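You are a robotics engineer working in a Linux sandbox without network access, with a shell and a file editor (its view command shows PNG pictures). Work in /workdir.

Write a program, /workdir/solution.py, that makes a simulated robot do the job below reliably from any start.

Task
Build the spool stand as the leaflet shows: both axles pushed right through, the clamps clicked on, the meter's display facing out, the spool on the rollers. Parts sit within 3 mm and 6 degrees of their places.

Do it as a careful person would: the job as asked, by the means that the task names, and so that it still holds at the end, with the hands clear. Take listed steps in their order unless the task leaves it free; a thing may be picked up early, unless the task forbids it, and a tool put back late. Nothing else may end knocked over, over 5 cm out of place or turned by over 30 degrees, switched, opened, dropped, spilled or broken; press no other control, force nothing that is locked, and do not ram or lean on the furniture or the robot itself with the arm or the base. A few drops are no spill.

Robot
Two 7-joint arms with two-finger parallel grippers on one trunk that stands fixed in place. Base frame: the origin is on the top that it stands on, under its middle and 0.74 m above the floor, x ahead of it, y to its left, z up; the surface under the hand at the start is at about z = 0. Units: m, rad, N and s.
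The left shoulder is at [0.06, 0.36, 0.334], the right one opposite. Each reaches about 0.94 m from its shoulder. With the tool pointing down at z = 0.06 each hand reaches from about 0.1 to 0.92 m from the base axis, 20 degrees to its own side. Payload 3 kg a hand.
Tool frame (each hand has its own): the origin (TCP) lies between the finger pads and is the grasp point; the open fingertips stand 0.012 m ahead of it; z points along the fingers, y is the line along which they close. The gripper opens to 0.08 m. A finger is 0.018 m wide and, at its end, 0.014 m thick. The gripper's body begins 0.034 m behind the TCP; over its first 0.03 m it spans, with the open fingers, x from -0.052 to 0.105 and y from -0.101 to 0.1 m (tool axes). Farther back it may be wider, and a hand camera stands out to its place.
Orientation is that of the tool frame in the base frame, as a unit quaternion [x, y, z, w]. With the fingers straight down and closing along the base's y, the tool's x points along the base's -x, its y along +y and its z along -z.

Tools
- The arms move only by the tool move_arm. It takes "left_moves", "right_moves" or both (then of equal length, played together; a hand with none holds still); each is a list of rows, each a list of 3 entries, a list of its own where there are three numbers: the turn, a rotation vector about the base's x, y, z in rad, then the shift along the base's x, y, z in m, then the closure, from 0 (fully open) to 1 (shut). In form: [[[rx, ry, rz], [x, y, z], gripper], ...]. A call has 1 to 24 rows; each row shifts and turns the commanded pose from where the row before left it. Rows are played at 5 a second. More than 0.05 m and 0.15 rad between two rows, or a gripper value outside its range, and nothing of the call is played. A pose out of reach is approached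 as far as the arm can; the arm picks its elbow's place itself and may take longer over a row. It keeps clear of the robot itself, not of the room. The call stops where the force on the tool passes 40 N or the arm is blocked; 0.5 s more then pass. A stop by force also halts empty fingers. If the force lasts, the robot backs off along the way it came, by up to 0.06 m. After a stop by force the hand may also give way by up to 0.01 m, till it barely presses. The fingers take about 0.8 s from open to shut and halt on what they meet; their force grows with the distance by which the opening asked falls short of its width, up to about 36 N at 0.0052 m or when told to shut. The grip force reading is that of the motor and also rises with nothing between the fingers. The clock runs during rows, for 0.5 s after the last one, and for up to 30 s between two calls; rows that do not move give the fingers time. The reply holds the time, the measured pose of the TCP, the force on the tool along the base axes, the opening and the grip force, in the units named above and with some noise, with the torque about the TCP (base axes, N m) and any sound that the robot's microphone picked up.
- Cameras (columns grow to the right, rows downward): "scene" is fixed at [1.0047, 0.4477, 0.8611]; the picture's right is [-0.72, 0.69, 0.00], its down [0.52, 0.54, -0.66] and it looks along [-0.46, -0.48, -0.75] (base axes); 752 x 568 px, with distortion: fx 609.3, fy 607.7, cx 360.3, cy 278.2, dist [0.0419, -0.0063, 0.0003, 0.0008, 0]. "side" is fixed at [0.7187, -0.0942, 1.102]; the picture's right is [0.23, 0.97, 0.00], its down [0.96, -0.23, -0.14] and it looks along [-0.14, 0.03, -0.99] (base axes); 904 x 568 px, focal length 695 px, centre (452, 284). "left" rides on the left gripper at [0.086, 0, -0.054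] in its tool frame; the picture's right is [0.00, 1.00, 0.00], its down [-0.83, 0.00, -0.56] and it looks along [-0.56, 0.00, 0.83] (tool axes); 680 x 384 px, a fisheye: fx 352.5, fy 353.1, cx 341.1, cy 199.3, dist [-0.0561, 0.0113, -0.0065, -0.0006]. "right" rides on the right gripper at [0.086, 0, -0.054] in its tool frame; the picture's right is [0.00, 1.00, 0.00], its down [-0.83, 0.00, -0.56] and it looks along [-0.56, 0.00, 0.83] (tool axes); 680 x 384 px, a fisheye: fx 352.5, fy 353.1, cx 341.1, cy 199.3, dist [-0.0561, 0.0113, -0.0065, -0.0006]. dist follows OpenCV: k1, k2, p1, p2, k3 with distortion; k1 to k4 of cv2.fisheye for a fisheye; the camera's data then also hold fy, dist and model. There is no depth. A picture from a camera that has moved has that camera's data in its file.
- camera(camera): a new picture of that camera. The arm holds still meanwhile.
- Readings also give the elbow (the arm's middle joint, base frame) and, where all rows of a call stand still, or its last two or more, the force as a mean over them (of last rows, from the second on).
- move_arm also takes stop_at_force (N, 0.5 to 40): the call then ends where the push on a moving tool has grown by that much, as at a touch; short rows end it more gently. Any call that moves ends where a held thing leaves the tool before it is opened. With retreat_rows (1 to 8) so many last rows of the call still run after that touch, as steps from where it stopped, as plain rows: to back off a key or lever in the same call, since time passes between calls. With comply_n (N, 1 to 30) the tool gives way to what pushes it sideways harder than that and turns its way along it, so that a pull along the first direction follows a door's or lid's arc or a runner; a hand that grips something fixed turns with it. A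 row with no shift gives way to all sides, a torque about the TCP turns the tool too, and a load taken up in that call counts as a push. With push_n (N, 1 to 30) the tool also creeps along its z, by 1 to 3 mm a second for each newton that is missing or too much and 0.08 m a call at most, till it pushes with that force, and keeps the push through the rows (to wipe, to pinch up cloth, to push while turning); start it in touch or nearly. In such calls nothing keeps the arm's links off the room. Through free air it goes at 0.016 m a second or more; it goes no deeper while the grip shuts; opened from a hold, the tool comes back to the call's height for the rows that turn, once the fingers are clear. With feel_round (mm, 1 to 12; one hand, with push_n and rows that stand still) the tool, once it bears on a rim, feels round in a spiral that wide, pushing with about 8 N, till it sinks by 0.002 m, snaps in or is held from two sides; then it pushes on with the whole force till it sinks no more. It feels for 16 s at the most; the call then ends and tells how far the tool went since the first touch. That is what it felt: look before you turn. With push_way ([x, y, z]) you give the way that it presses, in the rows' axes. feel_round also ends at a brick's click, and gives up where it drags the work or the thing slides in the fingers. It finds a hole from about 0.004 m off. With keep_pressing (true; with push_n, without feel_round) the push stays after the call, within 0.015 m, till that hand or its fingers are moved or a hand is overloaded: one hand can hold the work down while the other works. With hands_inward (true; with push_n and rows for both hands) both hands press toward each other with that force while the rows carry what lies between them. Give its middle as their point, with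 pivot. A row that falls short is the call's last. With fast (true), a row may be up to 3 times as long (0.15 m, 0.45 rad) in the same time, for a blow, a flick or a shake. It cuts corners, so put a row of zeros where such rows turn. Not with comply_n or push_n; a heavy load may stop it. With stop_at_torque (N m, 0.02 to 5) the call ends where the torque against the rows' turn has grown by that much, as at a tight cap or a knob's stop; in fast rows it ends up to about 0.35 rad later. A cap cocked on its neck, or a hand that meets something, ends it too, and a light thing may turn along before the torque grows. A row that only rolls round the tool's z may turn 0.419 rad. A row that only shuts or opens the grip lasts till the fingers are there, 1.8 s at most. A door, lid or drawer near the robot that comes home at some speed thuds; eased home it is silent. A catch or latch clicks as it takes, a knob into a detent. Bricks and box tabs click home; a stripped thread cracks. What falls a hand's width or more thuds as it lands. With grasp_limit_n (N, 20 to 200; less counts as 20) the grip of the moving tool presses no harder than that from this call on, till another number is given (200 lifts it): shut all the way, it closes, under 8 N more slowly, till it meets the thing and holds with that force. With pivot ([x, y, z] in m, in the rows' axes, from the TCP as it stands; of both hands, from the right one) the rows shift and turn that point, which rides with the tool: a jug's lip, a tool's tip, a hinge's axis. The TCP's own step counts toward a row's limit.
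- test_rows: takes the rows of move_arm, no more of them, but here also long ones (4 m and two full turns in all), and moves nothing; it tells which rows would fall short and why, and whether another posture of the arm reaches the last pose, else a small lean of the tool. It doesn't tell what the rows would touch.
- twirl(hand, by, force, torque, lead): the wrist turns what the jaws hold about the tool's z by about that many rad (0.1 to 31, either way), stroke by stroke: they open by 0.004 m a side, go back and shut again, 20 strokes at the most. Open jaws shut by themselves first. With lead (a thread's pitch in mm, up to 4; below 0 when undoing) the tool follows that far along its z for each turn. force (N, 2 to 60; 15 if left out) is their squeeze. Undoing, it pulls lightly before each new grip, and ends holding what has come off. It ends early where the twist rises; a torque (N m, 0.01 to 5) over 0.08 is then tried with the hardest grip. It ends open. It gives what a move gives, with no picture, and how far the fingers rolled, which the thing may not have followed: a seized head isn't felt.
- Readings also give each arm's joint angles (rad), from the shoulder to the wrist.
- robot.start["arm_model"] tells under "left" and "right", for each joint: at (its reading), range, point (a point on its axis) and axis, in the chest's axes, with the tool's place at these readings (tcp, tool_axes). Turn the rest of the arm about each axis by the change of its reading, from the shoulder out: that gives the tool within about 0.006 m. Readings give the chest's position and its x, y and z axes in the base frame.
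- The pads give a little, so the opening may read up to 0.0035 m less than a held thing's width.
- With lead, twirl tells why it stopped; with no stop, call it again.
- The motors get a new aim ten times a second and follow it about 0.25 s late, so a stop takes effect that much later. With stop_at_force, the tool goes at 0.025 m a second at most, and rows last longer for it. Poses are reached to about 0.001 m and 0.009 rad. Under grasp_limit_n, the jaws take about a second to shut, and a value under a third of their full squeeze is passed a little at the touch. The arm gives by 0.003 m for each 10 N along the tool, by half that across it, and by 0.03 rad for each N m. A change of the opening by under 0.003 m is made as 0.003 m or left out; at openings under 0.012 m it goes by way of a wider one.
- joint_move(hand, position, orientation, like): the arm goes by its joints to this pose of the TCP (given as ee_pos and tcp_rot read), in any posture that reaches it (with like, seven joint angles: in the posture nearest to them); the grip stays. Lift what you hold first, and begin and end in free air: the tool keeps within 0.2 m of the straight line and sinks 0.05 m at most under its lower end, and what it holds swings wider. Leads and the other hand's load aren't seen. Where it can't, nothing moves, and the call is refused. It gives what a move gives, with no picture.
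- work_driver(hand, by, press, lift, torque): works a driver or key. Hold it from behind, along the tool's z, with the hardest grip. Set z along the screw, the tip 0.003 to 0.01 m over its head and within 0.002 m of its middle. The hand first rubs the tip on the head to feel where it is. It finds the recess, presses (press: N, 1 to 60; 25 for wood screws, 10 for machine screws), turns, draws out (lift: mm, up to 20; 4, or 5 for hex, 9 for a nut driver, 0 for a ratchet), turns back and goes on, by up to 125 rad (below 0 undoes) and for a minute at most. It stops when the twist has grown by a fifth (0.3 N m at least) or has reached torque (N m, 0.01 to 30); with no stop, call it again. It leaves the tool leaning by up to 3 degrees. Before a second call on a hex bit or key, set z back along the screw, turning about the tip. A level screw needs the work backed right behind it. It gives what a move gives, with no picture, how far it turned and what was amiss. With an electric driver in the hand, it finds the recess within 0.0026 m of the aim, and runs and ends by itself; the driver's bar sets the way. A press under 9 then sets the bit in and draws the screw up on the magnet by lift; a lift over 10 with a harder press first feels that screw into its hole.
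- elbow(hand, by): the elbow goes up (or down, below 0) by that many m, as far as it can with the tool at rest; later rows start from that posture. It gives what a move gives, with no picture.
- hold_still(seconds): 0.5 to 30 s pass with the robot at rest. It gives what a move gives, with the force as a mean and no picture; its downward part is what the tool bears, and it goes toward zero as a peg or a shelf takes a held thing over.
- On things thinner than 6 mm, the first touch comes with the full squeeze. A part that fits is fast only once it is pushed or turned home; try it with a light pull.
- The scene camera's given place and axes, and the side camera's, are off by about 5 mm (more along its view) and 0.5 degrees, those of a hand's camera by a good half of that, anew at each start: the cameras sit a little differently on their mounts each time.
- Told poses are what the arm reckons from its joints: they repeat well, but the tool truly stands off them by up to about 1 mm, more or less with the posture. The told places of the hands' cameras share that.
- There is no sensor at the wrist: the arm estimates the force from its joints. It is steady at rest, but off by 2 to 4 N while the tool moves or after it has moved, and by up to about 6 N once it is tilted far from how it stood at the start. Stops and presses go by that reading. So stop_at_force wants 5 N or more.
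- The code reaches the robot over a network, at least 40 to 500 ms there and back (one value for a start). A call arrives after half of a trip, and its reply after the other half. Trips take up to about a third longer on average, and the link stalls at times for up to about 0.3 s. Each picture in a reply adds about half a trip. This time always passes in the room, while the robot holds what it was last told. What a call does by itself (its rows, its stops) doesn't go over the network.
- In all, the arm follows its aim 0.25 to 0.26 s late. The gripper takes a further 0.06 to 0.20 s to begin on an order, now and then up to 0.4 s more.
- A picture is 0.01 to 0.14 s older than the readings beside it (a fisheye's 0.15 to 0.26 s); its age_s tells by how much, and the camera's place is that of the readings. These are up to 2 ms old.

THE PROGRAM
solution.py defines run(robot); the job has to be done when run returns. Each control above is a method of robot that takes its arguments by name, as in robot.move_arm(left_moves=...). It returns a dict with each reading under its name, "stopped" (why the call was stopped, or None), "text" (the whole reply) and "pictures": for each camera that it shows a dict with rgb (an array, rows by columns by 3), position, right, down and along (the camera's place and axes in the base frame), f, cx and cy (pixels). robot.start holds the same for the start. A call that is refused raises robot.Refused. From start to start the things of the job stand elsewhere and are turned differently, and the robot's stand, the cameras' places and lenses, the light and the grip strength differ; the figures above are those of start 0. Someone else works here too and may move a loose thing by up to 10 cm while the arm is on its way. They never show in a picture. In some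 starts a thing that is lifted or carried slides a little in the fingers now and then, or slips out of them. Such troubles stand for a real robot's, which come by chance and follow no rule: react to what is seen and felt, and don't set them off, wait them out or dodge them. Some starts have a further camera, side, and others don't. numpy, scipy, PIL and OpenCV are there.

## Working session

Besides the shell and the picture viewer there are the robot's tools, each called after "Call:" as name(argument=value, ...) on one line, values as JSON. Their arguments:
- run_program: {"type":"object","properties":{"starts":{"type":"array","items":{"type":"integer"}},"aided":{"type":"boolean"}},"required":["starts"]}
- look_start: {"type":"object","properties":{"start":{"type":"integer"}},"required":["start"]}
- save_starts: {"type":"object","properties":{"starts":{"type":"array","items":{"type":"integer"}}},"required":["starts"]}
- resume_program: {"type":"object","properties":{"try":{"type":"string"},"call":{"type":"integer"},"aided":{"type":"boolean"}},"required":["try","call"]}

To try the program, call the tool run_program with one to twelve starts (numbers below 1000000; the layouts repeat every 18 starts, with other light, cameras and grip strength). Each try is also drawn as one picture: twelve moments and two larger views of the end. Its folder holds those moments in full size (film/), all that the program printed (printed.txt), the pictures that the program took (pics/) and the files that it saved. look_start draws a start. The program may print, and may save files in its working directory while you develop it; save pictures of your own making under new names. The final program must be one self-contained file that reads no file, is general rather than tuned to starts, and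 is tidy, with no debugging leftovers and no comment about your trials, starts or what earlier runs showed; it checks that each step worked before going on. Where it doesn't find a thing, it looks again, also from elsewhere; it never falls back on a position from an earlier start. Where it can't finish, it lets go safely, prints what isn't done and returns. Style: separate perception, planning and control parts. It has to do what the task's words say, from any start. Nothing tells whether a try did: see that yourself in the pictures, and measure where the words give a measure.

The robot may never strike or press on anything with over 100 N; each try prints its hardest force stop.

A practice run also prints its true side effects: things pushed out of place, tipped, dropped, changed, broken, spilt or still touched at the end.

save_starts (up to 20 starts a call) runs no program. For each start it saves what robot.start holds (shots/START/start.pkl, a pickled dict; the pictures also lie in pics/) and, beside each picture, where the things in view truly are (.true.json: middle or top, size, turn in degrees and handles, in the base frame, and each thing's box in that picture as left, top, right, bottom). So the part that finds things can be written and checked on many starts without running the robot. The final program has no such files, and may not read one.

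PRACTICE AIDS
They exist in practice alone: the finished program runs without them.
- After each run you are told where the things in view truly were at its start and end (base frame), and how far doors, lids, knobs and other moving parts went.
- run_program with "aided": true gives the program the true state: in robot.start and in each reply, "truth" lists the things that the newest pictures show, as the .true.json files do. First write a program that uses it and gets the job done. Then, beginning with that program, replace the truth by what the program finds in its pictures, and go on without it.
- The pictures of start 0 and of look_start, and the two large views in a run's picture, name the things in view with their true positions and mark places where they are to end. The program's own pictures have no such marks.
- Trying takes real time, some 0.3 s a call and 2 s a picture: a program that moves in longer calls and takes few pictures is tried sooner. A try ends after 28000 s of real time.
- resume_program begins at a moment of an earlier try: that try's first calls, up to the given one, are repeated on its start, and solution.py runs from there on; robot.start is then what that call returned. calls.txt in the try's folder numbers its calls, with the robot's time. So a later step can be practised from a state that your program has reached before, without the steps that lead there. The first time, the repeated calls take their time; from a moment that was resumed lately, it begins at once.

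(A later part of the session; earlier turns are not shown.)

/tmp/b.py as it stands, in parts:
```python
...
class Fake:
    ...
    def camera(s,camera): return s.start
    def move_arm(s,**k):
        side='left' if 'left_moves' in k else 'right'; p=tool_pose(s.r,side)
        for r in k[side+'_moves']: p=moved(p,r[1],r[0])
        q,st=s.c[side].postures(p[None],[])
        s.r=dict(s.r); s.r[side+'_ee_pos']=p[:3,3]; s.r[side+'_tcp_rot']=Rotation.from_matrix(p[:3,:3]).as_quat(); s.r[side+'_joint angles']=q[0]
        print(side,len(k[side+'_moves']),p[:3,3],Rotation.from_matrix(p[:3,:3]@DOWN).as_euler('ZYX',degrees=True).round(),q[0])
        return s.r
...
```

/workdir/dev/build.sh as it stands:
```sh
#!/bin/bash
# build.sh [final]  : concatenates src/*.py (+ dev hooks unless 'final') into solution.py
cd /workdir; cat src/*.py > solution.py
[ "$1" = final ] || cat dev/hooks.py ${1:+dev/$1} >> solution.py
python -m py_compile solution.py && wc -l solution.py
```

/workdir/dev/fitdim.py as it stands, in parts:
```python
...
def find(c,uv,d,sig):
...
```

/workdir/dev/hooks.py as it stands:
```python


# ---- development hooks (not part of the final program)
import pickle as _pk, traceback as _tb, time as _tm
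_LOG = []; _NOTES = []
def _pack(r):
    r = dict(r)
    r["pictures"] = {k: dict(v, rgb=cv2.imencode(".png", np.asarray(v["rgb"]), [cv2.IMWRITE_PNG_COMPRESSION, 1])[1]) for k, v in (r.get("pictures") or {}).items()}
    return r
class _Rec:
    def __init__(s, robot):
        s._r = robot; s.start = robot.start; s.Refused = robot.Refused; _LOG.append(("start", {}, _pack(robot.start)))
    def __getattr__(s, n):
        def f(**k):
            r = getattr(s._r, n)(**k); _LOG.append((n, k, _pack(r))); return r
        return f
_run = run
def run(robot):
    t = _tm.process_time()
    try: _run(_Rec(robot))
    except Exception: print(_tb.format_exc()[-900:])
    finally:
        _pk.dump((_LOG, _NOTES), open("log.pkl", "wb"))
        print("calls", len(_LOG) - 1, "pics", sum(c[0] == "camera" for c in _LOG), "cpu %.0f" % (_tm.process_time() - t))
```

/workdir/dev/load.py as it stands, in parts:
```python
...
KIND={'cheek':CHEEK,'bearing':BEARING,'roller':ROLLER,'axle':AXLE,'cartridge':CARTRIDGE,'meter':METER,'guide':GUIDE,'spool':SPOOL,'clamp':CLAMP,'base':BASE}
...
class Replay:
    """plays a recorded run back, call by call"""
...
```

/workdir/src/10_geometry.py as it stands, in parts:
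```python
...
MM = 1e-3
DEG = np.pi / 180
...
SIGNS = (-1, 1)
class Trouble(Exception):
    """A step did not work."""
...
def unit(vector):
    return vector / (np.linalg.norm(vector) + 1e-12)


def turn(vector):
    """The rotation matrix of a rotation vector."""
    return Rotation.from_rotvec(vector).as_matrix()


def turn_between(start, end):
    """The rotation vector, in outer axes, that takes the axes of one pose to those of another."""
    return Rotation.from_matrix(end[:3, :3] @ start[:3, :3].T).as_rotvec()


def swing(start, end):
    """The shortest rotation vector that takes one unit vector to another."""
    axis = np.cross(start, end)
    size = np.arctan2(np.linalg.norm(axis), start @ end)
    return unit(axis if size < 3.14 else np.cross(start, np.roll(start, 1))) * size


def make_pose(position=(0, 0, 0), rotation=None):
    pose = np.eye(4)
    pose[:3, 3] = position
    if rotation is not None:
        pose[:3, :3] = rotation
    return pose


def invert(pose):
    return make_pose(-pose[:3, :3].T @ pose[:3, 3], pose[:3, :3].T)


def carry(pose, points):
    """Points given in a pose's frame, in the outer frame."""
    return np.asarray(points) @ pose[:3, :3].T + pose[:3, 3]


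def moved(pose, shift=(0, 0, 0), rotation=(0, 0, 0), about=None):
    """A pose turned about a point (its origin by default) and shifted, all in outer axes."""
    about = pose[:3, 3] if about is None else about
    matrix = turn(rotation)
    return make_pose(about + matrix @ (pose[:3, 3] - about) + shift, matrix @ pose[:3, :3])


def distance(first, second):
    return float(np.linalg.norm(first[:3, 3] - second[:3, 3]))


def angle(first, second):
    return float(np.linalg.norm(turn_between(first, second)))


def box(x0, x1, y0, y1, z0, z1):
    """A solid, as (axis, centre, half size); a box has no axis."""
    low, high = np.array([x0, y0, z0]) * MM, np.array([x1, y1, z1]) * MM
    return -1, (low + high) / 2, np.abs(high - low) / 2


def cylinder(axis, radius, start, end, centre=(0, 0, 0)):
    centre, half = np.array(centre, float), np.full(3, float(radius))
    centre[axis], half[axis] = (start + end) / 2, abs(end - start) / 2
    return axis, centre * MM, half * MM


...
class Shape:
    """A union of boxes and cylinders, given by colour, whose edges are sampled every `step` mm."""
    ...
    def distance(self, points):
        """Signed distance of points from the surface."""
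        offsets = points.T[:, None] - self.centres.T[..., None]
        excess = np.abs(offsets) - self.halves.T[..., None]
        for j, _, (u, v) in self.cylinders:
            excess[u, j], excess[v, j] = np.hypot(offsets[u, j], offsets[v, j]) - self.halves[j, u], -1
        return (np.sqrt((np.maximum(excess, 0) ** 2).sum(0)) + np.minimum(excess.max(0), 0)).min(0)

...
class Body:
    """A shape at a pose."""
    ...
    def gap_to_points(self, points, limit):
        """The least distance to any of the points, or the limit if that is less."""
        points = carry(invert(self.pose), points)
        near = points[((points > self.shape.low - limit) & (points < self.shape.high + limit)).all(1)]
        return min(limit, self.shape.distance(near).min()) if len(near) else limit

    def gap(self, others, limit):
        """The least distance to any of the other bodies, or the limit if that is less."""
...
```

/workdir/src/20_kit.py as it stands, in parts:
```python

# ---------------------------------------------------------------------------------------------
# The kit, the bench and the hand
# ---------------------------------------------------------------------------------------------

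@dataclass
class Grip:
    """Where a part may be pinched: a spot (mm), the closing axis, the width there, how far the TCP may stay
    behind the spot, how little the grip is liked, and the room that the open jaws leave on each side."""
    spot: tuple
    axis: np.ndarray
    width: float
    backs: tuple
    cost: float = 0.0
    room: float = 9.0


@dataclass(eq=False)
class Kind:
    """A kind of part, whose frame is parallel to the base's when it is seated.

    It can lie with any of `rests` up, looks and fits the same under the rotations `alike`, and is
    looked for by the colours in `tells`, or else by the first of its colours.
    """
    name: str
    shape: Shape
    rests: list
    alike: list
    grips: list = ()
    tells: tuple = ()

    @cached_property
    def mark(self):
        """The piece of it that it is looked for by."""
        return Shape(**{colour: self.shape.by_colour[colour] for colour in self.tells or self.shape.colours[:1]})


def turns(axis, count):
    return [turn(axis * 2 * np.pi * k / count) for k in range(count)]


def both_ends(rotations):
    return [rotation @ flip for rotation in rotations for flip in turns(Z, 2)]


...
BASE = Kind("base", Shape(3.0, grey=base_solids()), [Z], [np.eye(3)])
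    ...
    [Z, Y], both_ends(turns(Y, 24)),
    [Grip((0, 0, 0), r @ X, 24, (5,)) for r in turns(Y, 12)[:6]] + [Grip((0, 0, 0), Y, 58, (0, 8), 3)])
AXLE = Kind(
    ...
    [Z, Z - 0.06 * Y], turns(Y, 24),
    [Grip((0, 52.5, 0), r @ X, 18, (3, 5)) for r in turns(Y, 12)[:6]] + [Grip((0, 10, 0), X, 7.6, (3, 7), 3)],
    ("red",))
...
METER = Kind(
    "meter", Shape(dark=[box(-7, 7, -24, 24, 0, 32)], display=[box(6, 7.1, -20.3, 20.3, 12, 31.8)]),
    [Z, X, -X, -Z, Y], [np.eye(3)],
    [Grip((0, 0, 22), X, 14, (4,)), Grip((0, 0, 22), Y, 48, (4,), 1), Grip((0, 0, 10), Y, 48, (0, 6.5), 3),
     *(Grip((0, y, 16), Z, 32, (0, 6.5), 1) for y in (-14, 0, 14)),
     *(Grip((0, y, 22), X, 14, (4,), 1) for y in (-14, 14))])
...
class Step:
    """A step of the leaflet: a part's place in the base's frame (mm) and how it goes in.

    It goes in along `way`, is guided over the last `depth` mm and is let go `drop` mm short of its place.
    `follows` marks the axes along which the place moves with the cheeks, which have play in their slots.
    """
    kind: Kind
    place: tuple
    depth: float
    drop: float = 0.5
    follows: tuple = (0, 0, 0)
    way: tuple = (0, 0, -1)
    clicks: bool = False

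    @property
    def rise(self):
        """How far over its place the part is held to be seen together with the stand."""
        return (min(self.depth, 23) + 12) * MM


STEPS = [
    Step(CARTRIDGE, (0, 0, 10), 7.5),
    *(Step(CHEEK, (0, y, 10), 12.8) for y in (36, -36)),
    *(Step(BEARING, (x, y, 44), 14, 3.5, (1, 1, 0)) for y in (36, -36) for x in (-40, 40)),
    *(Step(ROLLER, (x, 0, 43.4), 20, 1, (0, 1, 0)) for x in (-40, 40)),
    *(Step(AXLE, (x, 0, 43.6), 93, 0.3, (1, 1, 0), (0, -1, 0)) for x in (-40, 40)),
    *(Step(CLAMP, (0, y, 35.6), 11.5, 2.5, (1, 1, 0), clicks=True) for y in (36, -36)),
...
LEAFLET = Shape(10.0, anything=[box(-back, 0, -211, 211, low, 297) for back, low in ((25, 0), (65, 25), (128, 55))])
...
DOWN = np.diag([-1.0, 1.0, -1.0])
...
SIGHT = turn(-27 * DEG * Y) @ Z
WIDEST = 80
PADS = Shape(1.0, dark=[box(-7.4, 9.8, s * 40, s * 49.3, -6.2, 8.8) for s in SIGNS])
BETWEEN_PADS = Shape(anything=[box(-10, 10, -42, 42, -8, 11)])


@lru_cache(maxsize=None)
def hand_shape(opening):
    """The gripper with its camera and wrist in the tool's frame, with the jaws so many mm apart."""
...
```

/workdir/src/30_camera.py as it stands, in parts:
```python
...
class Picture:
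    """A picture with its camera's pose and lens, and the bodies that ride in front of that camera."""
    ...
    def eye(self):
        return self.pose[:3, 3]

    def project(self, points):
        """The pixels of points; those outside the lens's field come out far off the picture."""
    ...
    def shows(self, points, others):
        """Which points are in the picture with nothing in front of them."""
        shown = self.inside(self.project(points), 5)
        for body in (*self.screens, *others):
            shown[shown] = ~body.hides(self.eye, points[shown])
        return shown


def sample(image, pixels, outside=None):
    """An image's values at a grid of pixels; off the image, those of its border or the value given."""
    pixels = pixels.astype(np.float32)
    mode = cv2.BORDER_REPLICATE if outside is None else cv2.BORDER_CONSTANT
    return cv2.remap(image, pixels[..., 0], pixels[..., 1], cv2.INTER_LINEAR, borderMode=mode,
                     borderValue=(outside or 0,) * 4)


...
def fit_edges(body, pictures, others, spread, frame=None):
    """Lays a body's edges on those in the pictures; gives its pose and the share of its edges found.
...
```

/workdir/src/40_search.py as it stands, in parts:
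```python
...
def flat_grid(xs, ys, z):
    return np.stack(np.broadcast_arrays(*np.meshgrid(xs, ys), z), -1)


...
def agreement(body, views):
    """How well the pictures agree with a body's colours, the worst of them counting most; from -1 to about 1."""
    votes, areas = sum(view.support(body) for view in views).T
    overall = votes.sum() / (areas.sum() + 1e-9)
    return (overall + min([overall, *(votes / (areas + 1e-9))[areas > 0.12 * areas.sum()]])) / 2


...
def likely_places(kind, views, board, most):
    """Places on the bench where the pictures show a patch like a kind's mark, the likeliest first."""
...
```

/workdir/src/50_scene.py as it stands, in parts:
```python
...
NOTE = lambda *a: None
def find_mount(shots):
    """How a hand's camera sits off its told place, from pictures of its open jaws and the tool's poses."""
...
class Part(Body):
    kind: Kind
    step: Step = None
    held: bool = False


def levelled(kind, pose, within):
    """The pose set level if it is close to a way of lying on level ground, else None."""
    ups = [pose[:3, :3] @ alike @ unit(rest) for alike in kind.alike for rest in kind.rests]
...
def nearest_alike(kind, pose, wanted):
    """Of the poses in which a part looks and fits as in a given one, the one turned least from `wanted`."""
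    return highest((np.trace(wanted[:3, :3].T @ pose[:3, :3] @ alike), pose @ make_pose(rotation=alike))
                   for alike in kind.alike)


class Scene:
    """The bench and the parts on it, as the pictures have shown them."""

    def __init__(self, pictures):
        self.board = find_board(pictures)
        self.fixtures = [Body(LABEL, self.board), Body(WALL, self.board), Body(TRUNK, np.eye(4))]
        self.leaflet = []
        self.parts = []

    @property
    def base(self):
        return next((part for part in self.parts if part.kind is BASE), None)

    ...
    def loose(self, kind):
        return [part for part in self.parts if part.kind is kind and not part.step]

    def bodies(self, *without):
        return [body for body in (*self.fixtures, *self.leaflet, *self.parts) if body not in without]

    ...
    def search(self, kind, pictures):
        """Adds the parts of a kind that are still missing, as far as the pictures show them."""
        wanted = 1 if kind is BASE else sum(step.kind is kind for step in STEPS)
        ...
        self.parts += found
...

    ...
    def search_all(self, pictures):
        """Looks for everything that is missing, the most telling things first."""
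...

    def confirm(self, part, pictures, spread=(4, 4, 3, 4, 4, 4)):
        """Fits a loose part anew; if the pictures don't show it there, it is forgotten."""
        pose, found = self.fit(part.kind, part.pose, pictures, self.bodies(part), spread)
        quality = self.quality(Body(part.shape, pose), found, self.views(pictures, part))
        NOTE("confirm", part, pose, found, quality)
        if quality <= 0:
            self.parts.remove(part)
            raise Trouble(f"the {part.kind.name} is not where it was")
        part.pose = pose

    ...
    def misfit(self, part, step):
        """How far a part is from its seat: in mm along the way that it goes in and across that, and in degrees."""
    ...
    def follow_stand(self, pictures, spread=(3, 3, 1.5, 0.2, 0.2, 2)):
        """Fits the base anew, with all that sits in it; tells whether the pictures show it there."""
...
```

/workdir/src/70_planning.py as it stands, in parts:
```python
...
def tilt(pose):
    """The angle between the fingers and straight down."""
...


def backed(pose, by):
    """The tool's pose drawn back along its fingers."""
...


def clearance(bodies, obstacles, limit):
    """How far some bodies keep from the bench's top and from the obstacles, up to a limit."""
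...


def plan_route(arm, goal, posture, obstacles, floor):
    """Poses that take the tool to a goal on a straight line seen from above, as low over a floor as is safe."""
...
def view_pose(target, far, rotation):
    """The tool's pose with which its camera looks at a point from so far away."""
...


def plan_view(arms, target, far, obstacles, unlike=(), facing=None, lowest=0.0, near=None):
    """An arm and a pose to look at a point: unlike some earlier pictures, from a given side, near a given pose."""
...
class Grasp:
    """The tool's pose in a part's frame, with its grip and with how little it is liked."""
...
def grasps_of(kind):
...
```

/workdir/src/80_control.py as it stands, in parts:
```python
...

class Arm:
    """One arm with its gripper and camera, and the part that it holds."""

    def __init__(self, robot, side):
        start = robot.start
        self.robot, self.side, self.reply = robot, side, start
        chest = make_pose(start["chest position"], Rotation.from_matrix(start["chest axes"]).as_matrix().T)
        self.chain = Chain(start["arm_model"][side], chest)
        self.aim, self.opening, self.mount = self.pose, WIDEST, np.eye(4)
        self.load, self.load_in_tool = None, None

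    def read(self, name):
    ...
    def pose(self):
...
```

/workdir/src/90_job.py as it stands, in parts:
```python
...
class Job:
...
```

```bash
cd /workdir && python - <<'EOF'
p='src/70_planning.py'; s=open(p).read()
a=s.index('@dataclass(eq=False)\nclass Reach')
s=s[:a]+'''class Site:
    """A part's pose among obstacles, and the shifts by which it is brought there or taken away."""

    def __init__(self, body, alike, shifts, obstacles):
        self.body, self.alike, self.shifts, self.obstacles = body, alike, shifts, obstacles
        self.rooms = {}

    def room(self, tool, grip):
        """The room (mm) that open jaws can leave on each side of the part; 0 if there is none."""
        key = (tool.round(4) + 0.0).tobytes(), grip.width
        if key not in self.rooms:
            self.rooms[key] = self._room(tool, grip)
        return self.rooms[key]

    def _room(self, tool, grip):
        hands = (Body(hand_shape(int(grip.width)), moved(tool, shift)) for shift in self.shifts)
        if not all(clearance([hand], self.obstacles, MM) > 0 for hand in hands):
            return 0
        for room, margin in ((grip.room, 2.5 * MM), (5, 1.5 * MM), (3, 0.2 * MM)):
            hands = (Body(hand_shape(opening_for(grip, room)), backed(tool, by)) for by in (0, 0.015, 0.04))
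            if all(clearance([hand], [self.body, *self.obstacles], margin) >= margin for hand in hands):
                return room
        return 0

    def reaches(self, arms, grasps):
        """The ways in which the arms can reach grasps on the part, as upright as its like poses allow."""
        poses = np.array([self.body.pose @ make_pose(rotation=alike) for alike in self.alike])
        tools = poses @ np.array([grasp.pose for grasp in grasps])[:, None]
        downs = -tools[..., 2, 2]
        which, like = np.nonzero((downs > np.cos(64 * DEG)) & (downs > downs.max(1, keepdims=True) - 0.04))
        tools, reaches = tools[which, like], []
        _, first, same = np.unique(tools.round(4).reshape(-1, 16) + 0.0, True, True, axis=0)
        for arm in arms if len(tools) else ():
            postures, strains = arm.chain.postures(tools[first], self.obstacles)
            costs = (strains + 0.05 * np.abs(postures - arm.joints).sum(1))[same.ravel()]
            reaches += [Reach(arm, grasps[k], tool, cost + 3 * tilt(tool) ** 2, self)
                        for k, tool, cost in zip(which, tools, costs) if np.isfinite(cost)]
        return reaches


def opening_for(grip, room):
    return int(min(grip.width + 2 * room, WIDEST))


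@dataclass(eq=False)
class Reach:
    """An arm's tool at a grasp on a part."""
    arm: "Arm"
    grasp: Grasp
    tool: np.ndarray
    cost: float
    site: Site

    @property
    def opening(self):
        return opening_for(self.grasp.grip, self.site.room(self.tool, self.grasp.grip))

    @property
    def tightness(self):
        return {0: np.inf, 3: 1.0, 5: 0.3}.get(self.site.room(self.tool, self.grasp.grip), 0.0)


def pick_site(part, scene):
    return Site(part, [np.eye(3)], [0.02 * Z], scene.obstacles(part))


def seat_site(part, step, scene):
    seat = scene.seat(step)
    out = -seat[:3, :3] @ step.way * MM
    return Site(Body(part.shape, moved(seat, out * step.drop)), part.kind.alike,
                [out * step.depth / 2, out * step.depth, step.rise * Z], scene.obstacles(part))


def cheapest(options, extra, most=3000):
    """Of (cost, option) pairs, the option that costs least with its extra cost, which is slow to find."""
    best, least = None, np.inf
    for cost, option in sorted(options, key=lambda pair: pair[0])[:most]:
        if cost < least and cost + (more := extra(option)) < least:
            best, least = option, cost + more
    return best


def plan_direct(picks, seats):
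    """A reach to pick a part up with, with which the same hand can also seat it."""
    seats_by_grasp = {}
    for seat in seats:
        seats_by_grasp.setdefault((seat.arm, seat.grasp), []).append(seat)
    options = [(pick.grasp.cost + pick.cost + seat.cost, (pick, seat))
               for pick in picks for seat in seats_by_grasp.get((pick.arm, pick.grasp), ())]
    pair = cheapest(options, lambda pair: np.inf if np.isinf(pair[0].tightness) else sum(r.tightness for r in pair))
    return pair and pair[0]


def plan_seat(arm, step, scene):
    """The reach with which a hand can seat the part that it holds."""
    reaches = seat_site(arm.load, step, scene).reaches([arm], [arm.grasp])
    return cheapest([(reach.cost, reach) for reach in reaches], lambda reach: reach.tightness)


def hands_fit(giving, taking):
    """Whether a second hand can take a part from the first; the fingers may come close, the rest may not."""
    for by, margin in ((0.0, 1.5 * MM), (0.012, 1.5 * MM), (0.04, 8 * MM)):
        for still, moving in ((giving, taking), (taking, giving)):
            holding = Body(hand_shape(int(still.grip.width)), still.pose)
            coming = Body(hand_shape(opening_for(moving.grip, 6)), backed(moving.pose, by))
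            if holding.gap([coming], margin) < margin:
                return False
    return Body(HAND_BODY, giving.pose).gap([Body(HAND_BODY, taking.pose)], 10 * MM) >= 10 * MM


def plan_meeting(giver, giving, taker, taking, shape, scene):
    """The pose, low over a free piece of the board, in which a part can be handed over; None if there is none."""
    left, right = (grasp.pose[:3, 2] for grasp in (giving, taking)[::1 if giver.side == "left" else -1])
    upright = turn(swing(unit(right - left), Y))
    obstacles = scene.obstacles()
    spots = carry(scene.board, [(0.02, y, z) for y in (-0.22, -0.14, 0, 0.14, 0.22) for z in (0.12, 0.16, 0.21)])
    risks = [15 * spot[2] + sum(3 if part is scene.base else 0.4 for part in scene.parts if not part.held
                                and part.gap_to_points(spot[None] * (1, 1, 0), 1) < 0.05) for spot in spots]
    rotations = [turn(yaw * DEG * Z) @ roll @ upright for yaw in (-30, 0, 30) for roll in turns(Y, 12)]
    poses = np.array([make_pose(spot - r @ shape.middle, r) for spot in spots for r in rotations])
    costs = np.repeat(risks, len(rotations))
    hands = [(giver, giving, giving.pose), (taker, taking, taking.pose), (taker, taking, backed(taking.pose, 0.12))]
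    for arm, _, tool in hands:
        tools = poses @ tool
        worth = np.isfinite(costs) & (tools[:, 2, 2] < 0.15)
        costs[~worth] = np.inf
        if worth.any():
            costs[worth] += arm.chain.postures(tools[worth], obstacles)[1]

    def blocked(pose):
        bodies = [Body(hand_shape(WIDEST), pose @ tool) for _, _, tool in hands]
        return np.inf if clearance([Body(shape, pose), *bodies], obstacles, 0.02) < 0.02 else 0

    return cheapest([pair for pair in zip(costs, poses) if np.isfinite(pair[0])], blocked, 150)


def plan_handover(picks, seats, shape, scene):
    """A reach to pick a part up with, one of the other arm to seat it with, and the pose in which it is passed."""
    def fitting(reaches, most):
        best = {}
        for reach in sorted(reaches, key=lambda reach: reach.grasp.cost + reach.cost):
            if len(best) < most and (reach.arm, reach.grasp) not in best and np.isfinite(reach.tightness):
                best[reach.arm, reach.grasp] = reach
        return [(reach.grasp.cost + reach.cost + reach.tightness, reach) for reach in best.values()]

    options = []
    for (first, pick), (second, seat) in itertools.product(fitting(picks, 60), fitting(seats, 120)):
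        giving, taking = pick.grasp.pose, seat.grasp.pose
        facing = giving[:3, 2] @ taking[:3, 2]
        if pick.arm is not seat.arm and facing < 0.3:
            options.append((first + second + abs(facing + 0.5) - 20 * distance(giving, taking), pick, seat))
    fits = (pair for _, *pair in sorted(options, key=lambda option: option[0])[:600]
            if hands_fit(pair[0].grasp, pair[1].grasp))
    for pick, seat in itertools.islice(fits, 12):
        meeting = plan_meeting(pick.arm, pick.grasp, seat.arm, seat.grasp, shape, scene)
        if meeting is not None:
            return pick, seat, meeting
    raise Trouble("there is no way to take hold of it")
'''
open(p,'w').write(s)
p='src/20_kit.py'; s=open(p).read()
a=s.index('@lru_cache(maxsize=None)\ndef hand_shape')
s=s[:a]+'''HAND_BODY = Shape(4.0, anything=[
    box(-24, 24, -101, 101, -44, -34), box(-33, 33, -103, 103, -100, -44), box(-55, -30, -22, 22, -92, -40),
    box(68, 111, -24, 24, -94, -43), box(30, 75, -18, 18, -104, -60), cylinder(2, 52, -230, -100)])


@lru_cache(maxsize=None)
def fingers_shape(opening):
    """The fingers in the tool's frame, with the jaws so many mm apart."""
    return Shape(4.0, anything=[box(-half, half, s * opening / 2, s * (opening / 2 + out), z0, z1) for s in SIGNS
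                                for half, out, z0, z1 in ((9, 14.2, -6, 12), (9.5, 20, -15, -6), (10.5, 26.5, -36, -15))])


@lru_cache(maxsize=None)
def hand_shape(opening):
    return Shape(4.0, anything=fingers_shape(opening).by_colour["anything"] + HAND_BODY.by_colour["anything"])
'''
s=s.replace("-8, 11)])\n\n\nHAND_BODY","-8, 11)])\nHAND_BODY")
s=s.replace("Grip((0, 52.5, 0)","Grip((0, 53.5, 0)").replace("r @ X, 24, (5,))","r @ X, 24, (4,))")
open(p,'w').write(s)
EOF
cat > dev/t_plan.py <<'EOF'
import sys; sys.path.insert(0,'/workdir/dev')
import load; from load import *
def scene_of(n):
    R=Replay(f'015_start{n}'); job=Job(R); s=job.scene
    for k,p in pickle.load(open(f'/tmp/parts{n}.pkl','rb')):
        if k=='leaflet': s.leaflet=[Body(LEAFLET,p)]
        else: s.parts.append(Part(KIND[k].shape,p,KIND[k]))
    return job,s
def desc(r,kind): return f"{r.arm.side[0]} grip{[i for i,g in enumerate(kind.grips) if g is r.grasp.grip][0]} tilt{tilt(r.tool)/DEG:.0f} yaw{np.arctan2(-r.tool[1,0],-r.tool[0,0])/DEG:.0f} open{r.opening:.0f} c{r.cost:.1f}"
def plan(job,s,part,step):
    t=time.time(); k=step.kind
    picks=pick_site(part,s).reaches(job.arms,grasps_of(k)); seats=seat_site(part,step,s).reaches(job.arms,grasps_of(k)); t1=time.time()
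    r=plan_direct(picks,seats); out=''
    if r:
        a=r.arm; a.load,a.grasp=part,r.grasp; q=plan_seat(a,step,s); a.load=None
        out=desc(r,k)+' -> '+(desc(q,k) if q else 'NONE')
    else:
        try: r,q,m=plan_handover(picks,seats,k.shape,s); out='HAND '+desc(r,k)+' -> '+desc(q,k)+f' at {m[:3,3]} tilts {tilt(m@r.grasp.pose)/DEG:.0f} {tilt(m@q.grasp.pose)/DEG:.0f}'
        except Trouble as e: out='FAIL'
    print(k.name,len(picks),len(seats),'%.1f %.1f'%(t1-t,time.time()-t1),out)
if __name__=='__main__':
  for n in sys.argv[1:]:
    job,s=scene_of(n); print('==',n)
    for step in STEPS:
        part=s.loose(step.kind)[0]; plan(job,s,part,step)
        part.pose=s.seat(step); part.step=step
EOF
python dev/t_plan.py 0 16
```

```text
== 0
cartridge 126 144 0.3 0.0 l grip0 tilt0 yaw1 open54 c0.7 -> l grip0 tilt0 yaw-0 open54 c1.8
cheek 80 212 0.3 0.0 r grip1 tilt0 yaw-0 open30 c0.8 -> r grip1 tilt0 yaw-0 open30 c1.4
cheek 92 214 0.3 0.0 r grip1 tilt0 yaw-0 open30 c0.4 -> r grip1 tilt0 yaw-0 open30 c1.4
bearing 80 4608 0.3 0.1 l grip0 tilt0 yaw-1 open25 c1.0 -> l grip0 tilt0 yaw-0 open25 c0.9
bearing 111 4536 0.3 0.0 r grip0 tilt0 yaw-2 open25 c0.9 -> r grip0 tilt0 yaw-0 open25 c1.0
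bearing 89 3072 0.3 0.1 r grip0 tilt0 yaw0 open25 c0.7 -> r grip0 tilt0 yaw-0 open25 c1.0
bearing 108 4416 0.3 0.1 r grip0 tilt0 yaw0 open25 c0.6 -> r grip0 tilt0 yaw-0 open25 c1.0
roller 44 2592 0.2 0.5 l grip0 tilt15 yaw-90 open30 c1.6 -> l grip0 tilt21 yaw-86 open42 c2.6
roller 71 2592 0.2 0.1 r grip0 tilt0 yaw89 open42 c1.7 -> r grip0 tilt15 yaw90 open42 c1.8
axle 100 1920 0.4 0.1 l grip0 tilt0 yaw-91 open36 c1.1 -> l grip0 tilt0 yaw-90 open36 c2.1
axle 80 1824 0.4 0.5 l grip0 tilt15 yaw-91 open36 c3.4 -> l grip0 tilt15 yaw-90 open28 c3.0
clamp 50 156 0.2 0.1 l grip0 tilt0 yaw180 open30 c1.5 -> l grip0 tilt0 yaw-0 open30 c1.0
clamp 28 162 0.1 0.1 r grip0 tilt0 yaw-0 open30 c1.2 -> r grip0 tilt0 yaw-0 open30 c1.1
guide 303 436 0.5 0.1 l grip0 tilt0 yaw-89 open30 c0.4 -> l grip0 tilt0 yaw-90 open30 c0.7
meter 74 40 0.3 0.1 l grip1 tilt15 yaw34 open66 c0.9 -> l grip1 tilt15 yaw-0 open66 c2.3
spool 23 576 0.1 0.0 l grip0 tilt15 yaw-0 open70 c0.6 -> l grip0 tilt0 yaw-0 open70 c0.1
== 16
cartridge 134 138 0.2 0.0 r grip0 tilt0 yaw44 open54 c0.6 -> r grip0 tilt0 yaw45 open54 c1.8
cheek 52 200 0.3 0.0 r grip0 tilt0 yaw125 open30 c1.1 -> r grip0 tilt0 yaw45 open30 c1.4
cheek 88 194 0.3 0.0 r grip1 tilt0 yaw45 open30 c0.5 -> r grip1 tilt0 yaw45 open30 c1.3
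bearing 106 3840 0.3 0.0 r grip0 tilt0 yaw47 open25 c0.8 -> r grip0 tilt0 yaw45 open25 c1.0
bearing 88 3888 0.3 0.0 r grip0 tilt8 yaw43 open25 c0.9 -> r grip0 tilt0 yaw45 open25 c0.9
bearing 19 3072 0.3 0.5 FAIL
bearing 150 4512 0.3 0.1 r grip0 tilt0 yaw41 open25 c0.6 -> r grip0 tilt0 yaw45 open25 c0.9
roller 42 2592 0.2 1.4 HAND l grip6 tilt0 yaw-135 open76 c1.1 -> r grip2 tilt15 yaw135 open42 c2.1 at [ 0.58 -0.17  0.16] tilts 64 64
roller 83 2568 0.2 0.2 r grip0 tilt0 yaw135 open42 c1.5 -> r grip0 tilt15 yaw135 open42 c1.8
axle 119 1530 0.4 0.1 r grip0 tilt0 yaw134 open36 c1.2 -> r grip0 tilt0 yaw135 open36 c2.2
axle 90 1532 0.4 0.3 r grip0 tilt15 yaw134 open36 c3.5 -> r grip0 tilt15 yaw135 open28 c2.9
clamp 42 156 0.1 0.0 r grip0 tilt6 yaw45 open30 c0.8 -> r grip0 tilt0 yaw45 open30 c1.0
clamp 42 144 0.1 0.1 r grip0 tilt0 yaw45 open30 c0.6 -> r grip0 tilt0 yaw45 open30 c1.0
guide 253 364 0.4 0.1 l grip0 tilt0 yaw-46 open30 c0.5 -> l grip0 tilt0 yaw-45 open30 c0.7
meter 168 46 0.3 1.3 HAND r grip4 tilt0 yaw49 open42 c1.2 -> l grip1 tilt30 yaw-135 open66 c2.6 at [ 0.57 -0.17  0.15] tilts 76 76
spool 12 576 0.0 0.0 r grip0 tilt15 yaw45 open70 c1.5 -> r grip0 tilt0 yaw45 open70 c0.2
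```

```bash
cd /workdir && python - <<'EOF'
p='src/20_kit.py'; s=open(p).read()
s=s.replace("r @ X, 24, (4,)) for r in turns(Y, 12)[:6]]","r @ X, 24, (4,)) for r in turns(Y, 24)[:12]]").replace("r @ X, 18, (3, 5)) for r in turns(Y, 12)[:6]]","r @ X, 18, (3, 5)) for r in turns(Y, 24)[:12]]")
open(p,'w').write(s)

p='src/50_scene.py'; s=open(p).read()
s=s.replace('''    held: bool = False

''','''    held: bool = False
    failures: int = 0
    display_seen: bool = False

''',1)
s=s.replace('''class Scene:''','''def display_contrast(pose, picture, others):
    """How much brighter a picture shows the meter's display than the strip under it; 0 if it shows neither."""
    patches = [carry(pose, np.roll(flat_grid(np.linspace(-17, 17, 12), np.linspace(*span, 4), 7.5), 1, -1).reshape(-1, 3) * MM)
               for span in ((16, 28), (3, 9))]
    patches = [patch[picture.shows(patch, others)] for patch in patches]
    if pose[:3, 0] @ unit(picture.eye - pose[:3, 3]) < 0.3 or min(map(len, patches)) < 16:
        return 0.0
    display, strip = (np.percentile(sample(picture.rgb, picture.project(patch[None]))[..., 1], 60) for patch in patches)
    return float(np.log((display + 5) / (strip + 5)))


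def orient_meter(meter, picture, others):
    """Turns the meter's pose the way round in which a picture shows its display, if it does."""
    middle = METER.shape.middle * (0, 1, 1)
    poses = [meter.pose @ make_pose(middle - flip @ middle, flip) for flip in both_ends(turns(X, 2))]
    contrasts = [display_contrast(pose, picture, others) for pose in poses]
    NOTE("display", meter, meter.pose, max(contrasts), contrasts)
    if max(contrasts) > 0.3:
        meter.pose, meter.display_seen = poses[np.argmax(contrasts)], True
    elif meter.pose[2, 0] > 0.8:
        meter.pose = poses[1]


class Scene:''')
s=s.replace('''        self.parts = []

''','''        self.parts = []
        self.lost = []

''',1)
s=s.replace('''            self.parts.remove(part)
            raise''','''            self.forget(part)
            raise''')
s=s.replace('''    def confirm(self''','''    def forget(self, part):
        self.parts.remove(part)
        self.lost.append(part)

    def confirm(self''')
s+='''
    def in_place(self, part, step, short=0.0):
        """Whether a part is in a step's place, or at most so many mm short of it."""
        along, across, turned = self.misfit(part, step)
        NOTE("misfit", part, part.pose, 0, (along, across, turned))
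        return -3 < along < 2.5 + short and across < 2.8 and turned < 5

    def fit_load(self, part, picture, tool):
        """Finds a held part anew, since it may have slid or swung between the pads."""
        for spread in ((2, 0.3, 2, 0.5, 2, 0.5), (5, 0.3, 5, 0.5, 8, 0.5), (10, 0.3, 10, 0.5, 20, 0.5)):
            pose, found = fit_edges(part, [picture], self.bodies(part), spread, tool)
            colours = agreement(Body(part.shape, pose), self.views([picture], part))
            NOTE("load", part, pose, found, colours)
            if found > 0.45 and colours > 0.1:
                part.pose = pose
                return True
        return False

    def fit_seated(self, part, step, picture):
        """Whether a picture shows a part in its place."""
        part.pose = nearest_alike(part.kind, self.seat(step), part.pose)
        part.pose, found = fit_edges(part, [picture], self.bodies(part), (1.5, 1.5, 2, 1.5, 1.5, 1.5))
        colours = agreement(part, self.views([picture], part))
        NOTE("seated", part, part.pose, found, colours)
        return found > 0.35 and colours > 0 and self.in_place(part, step)
'''
open(p,'w').write(s)

p='src/80_control.py'; s=open(p).read()
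s=s.replace("self.load, self.load_in_tool = None, None","self.load, self.grasp = None, None")
a=s.index('    def bodies(self')
s=s[:a]+'''    @property
    def holds(self):
        """Whether the jaws stand as far apart as the grasp is wide."""
        return 0.6 * self.grasp.grip.width < self.width < self.grasp.grip.width + 3

    def bodies(self, pose):
        """The hand and its load with the tool at a pose."""
        hand = Body(hand_shape(round(max(self.width, self.opening))), pose)
        return [hand, Body(self.load.shape, pose @ invert(self.grasp.pose))] if self.load else [hand]

    def photograph(self):
        return self.robot.camera(camera=self.side)["pictures"][self.side]

    def look(self):
        return Picture(self.photograph(), self.mount, [Body(fingers_shape(round(self.width)), self.pose)])

    def play(self, poses, step=0.045, wait=0, touch=None):
        """Moves the tool through poses. With `touch` (N) it stops at a touch, and tells whether it got through."""
        rows, closure = [], 1 - self.opening / WIDEST
        for start, end in zip([self.aim, *poses], poses):
            rotation, shift = turn_between(start, end), (end - start)[:3, 3]
            count = int(np.ceil(max(np.linalg.norm(shift) / step, np.linalg.norm(rotation) / 0.14) - 1e-6))
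            rows += [[(rotation / count).tolist(), (shift / count).tolist(), closure] for _ in range(count)]
        rows += [[[0, 0, 0], [0, 0, 0], closure]] * wait
        stopped, options = None, {"stop_at_force": touch} if touch else {}
        while rows and not stopped:
            self.reply = self.robot.move_arm(**{f"{self.side}_moves": rows[:24]}, **options)
            rows, stopped = rows[24:], self.reply["stopped"]
        self.aim = poses[-1] if len(poses) else self.aim
        fell_short = distance(self.aim, self.pose) > 0.02
        if stopped or fell_short:
            self.aim = self.pose
        if self.load:
            self.load.pose = self.pose @ invert(self.grasp.pose)
            if not self.holds or "left the tool" in (stopped or ""):
                self.load.held, name, self.load = False, self.load.kind.name, None
                raise Trouble(f"the {name} slipped out of the {self.side} hand")
        if stopped and not (touch and "as much as was asked" in stopped):
            raise Trouble(f"the {self.side} arm was stopped: {stopped}")
        if fell_short and not stopped:
            raise Trouble(f"the {self.side} arm fell short")
        return not stopped

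    def shift(self, vector, **options):
        return self.play([moved(self.aim, vector)], **options)

    def settle(self, goal, within=0.3 * MM):
        """Corrects the aim until the tool reads as being at a pose."""
        for _ in range(4):
            shift, rotation = (goal - self.pose)[:3, 3], turn_between(self.pose, goal)
            if np.linalg.norm(shift) < within and np.linalg.norm(rotation) < 0.4 * DEG:
                return
            self.play([moved(self.aim, 0.8 * shift, 0.8 * rotation)], wait=1)

    def set_jaws(self, opening):
        self.opening = opening
        self.play([], wait=2)

    def take(self, part, grasp):
        """Closes in on a part from a little way back, and grips it."""
        goal, opening = part.pose @ grasp.pose, self.opening
        self.play([backed(goal, 0.03)], step=0.01, wait=1)
        self.settle(backed(goal, 0.03), 0.6 * MM)
        self.shift(0.03 * goal[:3, 2], step=0.004, wait=1, touch=8)
        self.grasp = Grasp(invert(part.pose) @ self.pose, grasp.grip)
        if distance(self.pose, goal) < 3.5 * MM:
            self.set_jaws(0)
            if self.holds:
                self.load, part.held = part, True
                return
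        self.let_go(opening)
        raise Trouble(f"the {self.side} hand missed the {part.kind.name}")

    def let_go(self, opening):
        """Opens the jaws and draws back along the fingers."""
        if self.load:
            self.load.held, self.load = False, None
        self.set_jaws(opening)
        self.shift(-0.045 * self.aim[:3, 2], step=0.012, wait=2)
'''
open(p,'w').write(s)

open('src/90_job.py','w').write('''

# ---------------------------------------------------------------------------------------------
# The job
# ---------------------------------------------------------------------------------------------

# Where on the board the hands look to see all of the bench.
SURVEY = [(-0.09, 0.05), (0.08, 0.17), (-0.09, 0.29), (0.08, 0.41),
          (0.08, -0.41), (-0.09, -0.29), (0.08, -0.17), (-0.09, -0.05)]
# By how many mm a part is set off its reckoned way when it has not gone in, try after try.
NUDGES = [(0, 0), (0, 0), (1, 0), (-1, 0), (0, 1), (0, -1), (2, 0), (-2, 0)]
# How high over the bench a hand travels: with a load, which may slip, and without one.
LOW, HIGH = 0.028, 0.15
ATTEMPTS = 12


class Job:
    def __init__(self, robot):
        self.robot = robot
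        self.arms = [Arm(robot, side) for side in ("left", "right")]
        self.busy = self.arms[0]
        self.scene = Scene([Picture(data) for data in robot.start["pictures"].values()])
        self.tries = dict.fromkeys(STEPS, 0)

    def other(self, arm):
        return self.arms[arm is self.arms[0]]

    def go(self, arm, goal, floor=LOW, wait=2):
        """Takes a hand to a pose over whatever is in the way."""
        obstacles = self.scene.obstacles()
        postures, strains = arm.chain.postures(goal[None], obstacles)
        if not np.isfinite(strains[0]):
            raise Trouble(f"the {arm.side} arm can't reach there")
        arm.play(plan_route(arm, goal, postures[0], obstacles, floor), wait=wait)
        NOTE("go", None, goal, 0, (postures[0], arm.joints))

    def park(self, arm):
        self.go(arm, make_pose((0.48, 0.42 if arm.side == "left" else -0.40, 0.33), DOWN), HIGH, wait=0)

    def take_turn(self, arm):
        """Clears the other hand away to its own side."""
        if arm is not self.busy:
            self.park(self.busy)
        self.busy = arm

    # Looking

    def look_at(self, target, far, arms=None, **wishes):
        """A picture of a point from above, by an empty hand."""
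        arms = [arm for arm in arms or self.arms if not arm.load]
        arm, pose = plan_view(arms, target, far, self.scene.obstacles(), **wishes)
        self.take_turn(arm)
        self.go(arm, pose, HIGH)
        return arm.look()

    def survey(self):
        """Looks the bench over with both hands, and finds out how their cameras sit."""
        shots = {arm: [(self.robot.start["pictures"][arm.side], tool_at_start(self.robot, arm.side))] for arm in self.arms}
        for x, y in SURVEY:
            target = carry(self.scene.board, (x, y, 0))
            for arm in self.arms[::1 if y > 0 else -1]:
                try:
                    _, pose = plan_view([arm], target, 0.41, self.scene.obstacles(), lowest=0.28)
                except Trouble:
                    continue
                self.take_turn(arm)
                arm.opening = WIDEST
                self.go(arm, pose, HIGH)
                shots[arm].append((arm.photograph(), arm.pose))
                break
        pictures = []
        for arm in self.arms:
            arm.mount = find_mount(shots[arm])
            pictures += [Picture(data, arm.mount, [Body(fingers_shape(WIDEST), tool)]) for data, tool in shots[arm][1:]]
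        self.scene.search_all(pictures)
        return pictures

    def look_round(self, kind, place, far):
        """Whether a missing part shows in pictures of a place from two sides."""
        try:
            pictures = [self.look_at(place, far)]
            pictures.append(self.look_at(place, far, unlike=pictures))
        except Trouble:
            return False
        return bool(self.scene.search(kind, pictures))

    def hunt(self, kind):
        """Finds a missing part: near where it was last, or else anywhere on the bench."""
        lost = [part for part in self.scene.lost if part.kind is kind]
        if lost and self.look_round(kind, lost[-1].middle * (1, 1, 0), 0.3):
            return
        views = self.scene.views(self.survey())
        if self.scene.loose(kind) or any(self.look_round(kind, place, 0.25)
                                         for place in likely_places(kind, views, self.scene.board, 5)):
            return
        raise Trouble(f"no {kind.name} is to be seen")

    def see_display(self, meter, picture):
        """Looks at both faces of the meter, as far as they can be seen, until its display shows."""
        orient_meter(meter, picture, self.scene.bodies(meter))
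        for facing in (meter.pose[:3, 0], -meter.pose[:3, 0]):
            if not meter.display_seen and abs(facing[2]) < 0.7:
                picture = self.look_at(meter.middle, 0.22, facing=facing)
                self.scene.confirm(meter, [picture])
                orient_meter(meter, picture, self.scene.bodies(meter))

    def show_display(self, arm):
        """Holds the meter up before the other hand's camera, to see which way round it is."""
        meter, viewer = arm.load, self.other(arm)
        for side, spin in itertools.product((1, -1), turns(X, 4)):
            view = view_pose(METER.shape.middle, 0.2, spin @ turn(swing(SIGHT, -side * X)))
            meeting = plan_meeting(arm, arm.grasp, viewer, Grasp(view, None), meter.shape, self.scene)
            if meeting is not None and not meter.display_seen:
                self.go(arm, meeting @ arm.grasp.pose)
                self.come_up(viewer, meeting @ view)
                picture, hand = viewer.look(), arm.bodies(arm.pose)[0]
                meter.pose, _ = fit_edges(meter, [picture], [hand], (3, 3, 3, 3, 3, 3))
                orient_meter(meter, picture, [hand])
                arm.grasp = Grasp(invert(meter.pose) @ arm.pose, arm.grasp.grip)
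                self.draw_away(viewer)
        if not meter.display_seen:
            raise Trouble("the meter's display is not to be seen")

    # Handling

    def plan_pick(self, part, step):
        picks = pick_site(part, self.scene).reaches(self.arms, grasps_of(part.kind))
        seats = seat_site(part, step, self.scene).reaches(self.arms, grasps_of(part.kind))
        return plan_direct(picks, seats) or plan_handover(picks, seats, part.shape, self.scene)[0]

    def fetch(self, step):
        """Finds a part for a step and picks it up, unless it turns out to sit in its place already."""
        scene = self.scene
        if not scene.loose(step.kind):
            self.hunt(step.kind)
        part = min(scene.loose(step.kind), key=lambda part: part.failures + distance(part.pose, scene.seat(step)))
        part.failures += 1
        far = 0.22 + part.shape.radius
        try:
            reach = self.plan_pick(part, step)
            overview = self.look_at(part.middle, far, [reach.arm], near=reach.tool, lowest=HIGH)
        except Trouble:
            overview = self.look_at(part.middle, far, lowest=HIGH)
        viewer = self.busy
        scene.confirm(part, [overview])
        if scene.in_place(part, step) and not step.clicks:
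            part.step = step
            return
        if part.kind is METER:
            self.see_display(part, overview)
        reach = self.plan_pick(part, step)
        arm = reach.arm
        self.take_turn(arm)
        arm.opening = reach.opening
        self.go(arm, backed(reach.tool, 0.045), LOW if arm is viewer else HIGH)
        close, planned = arm.look(), part.pose
        scene.confirm(part, [close, overview] if arm is viewer else [close], (2.5, 2.5, 2.5, 2, 2, 2))
        if distance(planned, part.pose) > 8 * MM:
            raise Trouble(f"the {part.kind.name} has moved")
        arm.take(part, reach.grasp)
        arm.shift(0.02 * Z, step=0.01)

    def come_up(self, arm, goal):
        """Brings a hand to the other one, along its fingers."""
        self.go(arm, backed(goal, 0.075), HIGH, wait=0)
        arm.play([goal], step=0.02, wait=2)

    def draw_away(self, arm):
        arm.shift(-0.075 * arm.aim[:3, 2], step=0.03)
        self.park(arm)

    def hand_over(self, giver, step):
        """Passes a part to the other hand, in a grasp with which that one can seat it."""
        part, taker = giver.load, self.other(giver)
        holding = Reach(giver, giver.grasp, giver.pose, 0.0, None)
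        seats = seat_site(part, step, self.scene).reaches([taker], grasps_of(part.kind))
        _, reach, meeting = plan_handover([holding], seats, part.shape, self.scene)
        self.go(giver, meeting @ giver.grasp.pose)
        if not self.scene.fit_load(part, giver.look(), giver.pose):
            raise Trouble(f"the {part.kind.name} is not to be seen in the hand")
        taker.opening = opening_for(reach.grasp.grip, 6)
        self.come_up(taker, backed(part.pose @ reach.grasp.pose, 0.045))
        try:
            part.pose, found = fit_edges(part, [taker.look()], giver.bodies(giver.pose)[:1], (2, 2, 2, 1, 1, 1))
            NOTE("hand", part, part.pose, found, 0)
            taker.take(part, reach.grasp)
        except Trouble:
            self.draw_away(taker)
            raise
        giver.load = None
        giver.let_go(opening_for(giver.grasp.grip, 6))
        self.draw_away(giver)
        self.busy = taker

    def take_bearings(self, arm):
        """Finds the stand and the hand's load in one picture."""
        part, picture = arm.load, arm.look()
        if not self.scene.follow_stand([picture]):
            raise Trouble("the stand is not where it was")
        if not self.scene.fit_load(part, picture, arm.pose):
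            raise Trouble(f"the {part.kind.name} is not to be seen in the hand")
        arm.grasp = Grasp(invert(part.pose) @ arm.pose, arm.grasp.grip)

    def line_up(self, arm, step):
        """Holds a part over its place; gives the reach that seats it, or None if the hand's grasp has none."""
        for count in range(5):
            reach = plan_seat(arm, step, self.scene)
            view = reach and moved(reach.tool, step.rise * Z)
            if not reach or count and distance(view, arm.pose) < 8 * MM and angle(view, arm.pose) < 5 * DEG:
                return reach
            self.go(arm, view)
            self.take_bearings(arm)
        raise Trouble("the part does not stay put in the hand")

    def insert(self, arm, step, reach):
        """Takes a part into its place and lets it go; if it does not go in, it is drawn out again."""
        part, axes, above = arm.load, self.scene.base.pose[:3, :3], arm.aim
        way, travel = axes @ step.way, (step.depth - step.drop + 2) * MM
        nudge = np.array(NUDGES[self.tries[step] % len(NUDGES)]) @ (axes[:, 0], np.cross(way, axes[:, 0])) * MM
        self.tries[step] += 1
        entry = moved(reach.tool, nudge - way * travel)
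        over = moved(entry, (above - entry)[2, 3] * Z)
        arm.play([over, entry], step=0.02, wait=1)
        arm.settle(entry)
        entry = arm.aim
        arm.shift(way * travel, step=step.pace * MM, wait=1, touch=step.touch)
        short = (reach.tool - arm.pose)[:3, 3] @ way
        NOTE("push", part, part.pose, short / MM, (arm.reply["stopped"], arm.read("force"), invert(reach.tool) @ arm.pose))
        if short < 2 * MM and (not step.clicks or self.click(arm, way)):
            self.take_bearings(arm)
            if self.scene.in_place(part, step, step.drop):
                arm.let_go(reach.opening)
                self.check_seated(arm, part, step)
                return
        arm.play([entry, over], step=0.008)
        raise Trouble(f"the {part.kind.name} did not go in")

    @staticmethod
    def click(arm, way):
        """Presses a part home; tells whether it clicked."""
        arm.shift(16 * MM * way, step=1.5 * MM, touch=26)
        clicked = "snap" in arm.reply["text"]
        NOTE("click", arm.load, arm.load.pose, clicked, (arm.reply["stopped"], arm.read("force")))
        arm.play([arm.pose], wait=1)
        return clicked

    def check_seated(self, arm, part, step):
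        picture = arm.look()
        if not (self.scene.follow_stand([picture]) and self.scene.fit_seated(part, step, picture)):
            raise Trouble(f"the {part.kind.name} does not sit in its place")
        part.step = step

    def work_on(self, step):
        """Takes a step as far as it will go from how things stand."""
        if not self.scene.base:
            self.hunt(BASE)
        if not self.busy.load:
            self.fetch(step)
        for _ in range(3):
            arm = self.busy
            if not arm.load:
                return
            if step.kind is METER and not arm.load.display_seen:
                self.show_display(arm)
            reach = self.line_up(arm, step)
            if reach:
                self.insert(arm, step, reach)
            else:
                self.hand_over(arm, step)

    def done(self, step):
        return any(part.step is step for part in self.scene.parts)

    def build(self):
        self.survey()
        for step in STEPS:
            for _ in range(ATTEMPTS):
                try:
                    self.work_on(step)
                except Trouble as trouble:
                    print(f"{step.kind.name}: {trouble}")
                if self.done(step):
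                    break
            else:
                raise Trouble(f"the {step.kind.name} could not be put in")


def run(robot):
    job = Job(robot)
    try:
        job.build()
    except Trouble as trouble:
        print(f"Stopped: {trouble}. Not done:", ", ".join(step.kind.name for step in STEPS if not job.done(step)))
    job.park(job.busy)
''')
p='src/80_control.py'; s=open(p).read()
s=s.replace('''class Arm:''','''def tool_at_start(robot, side):
    return make_pose(robot.start[f"{side}_ee_pos"], Rotation.from_quat(robot.start[f"{side}_tcp_rot"]).as_matrix())


class Slip(Trouble):
    """A part has left the hand."""

    def __init__(self, part):
        super().__init__(f"the {part.kind.name} slipped out of the hand")
        self.part = part


class Arm:''')
s=s.replace('''                self.load.held, name, self.load = False, self.load.kind.name, None
                raise Trouble(f"the {name} slipped out of the {self.side} hand")''','''                part, self.load = self.load, None
                raise Slip(part)''')
open(p,'w').write(s)
p='src/90_job.py'; s=open(p).read()
s=s.replace('''                    print(f"{step.kind.name}: {trouble}")
''','''                    print(f"{step.kind.name}: {trouble}")
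                    NOTE("trouble", None, None, 0, str(trouble))
                    if isinstance(trouble, Slip):
                        self.scene.forget(trouble.part)
''')
open(p,'w').write(s)
p='src/70_planning.py'; s=open(p).read()
s=s.replace('''        return {0: np.inf, 3: 1.0, 5: 0.3}.get(self.site.room(self.tool, self.grasp.grip), 0.0)''','''        return {0: np.inf, 3: 1.0, 5: 0.3}.get(self.site and self.site.room(self.tool, self.grasp.grip), 0.0)''')
open(p,'w').write(s)
p='src/20_kit.py'; s=open(p).read()
s=s.replace('''    clicks: bool = False
''','''    clicks: bool = False
    pace: float = 2.0
    touch: float = 8.0
''').replace("(1, 1, 0), (0, -1, 0))","(1, 1, 0), (0, -1, 0), pace=1.5, touch=5)")
open(p,'w').write(s)
p='dev/hooks.py'; s=open(p).read()
s=s.replace("_run = run\n",'''def NOTE(what, part, pose, a, b):
    _NOTES.append((len(_LOG) - 1, what, part and part.kind.name, None if pose is None else pose.copy(), a, b))
_run = run
''')
open(p,'w').write(s)
EOF
python dev/t_plan.py 0 16 | grep "roller\|axle\|==" ; dev/build.sh
```

```text
== 0
roller 76 4032 0.3 0.6 l grip1 tilt15 yaw-90 open30 c2.1 -> l grip1 tilt15 yaw-90 open42 c1.9
roller 114 4032 0.3 0.2 r grip0 tilt0 yaw89 open42 c1.7 -> r grip0 tilt15 yaw90 open42 c1.8
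axle 188 3648 0.6 0.1 l grip0 tilt0 yaw-91 open36 c1.1 -> l grip0 tilt0 yaw-90 open36 c2.1
axle 142 3456 0.6 0.5 l grip0 tilt15 yaw-91 open36 c3.4 -> l grip0 tilt15 yaw-90 open28 c3.0
== 16
roller 70 4032 0.3 0.3 l grip1 tilt15 yaw-45 open34 c2.1 -> l grip1 tilt15 yaw-45 open42 c1.8
roller 122 3984 0.3 0.2 r grip0 tilt0 yaw135 open42 c1.5 -> r grip0 tilt15 yaw135 open42 c1.8
axle 211 2874 0.6 0.1 r grip0 tilt0 yaw134 open36 c1.2 -> r grip0 tilt0 yaw135 open36 c2.2
axle 174 2876 0.6 0.5 r grip0 tilt15 yaw134 open36 c3.5 -> r grip0 tilt15 yaw135 open28 c2.9
1751 solution.py
```

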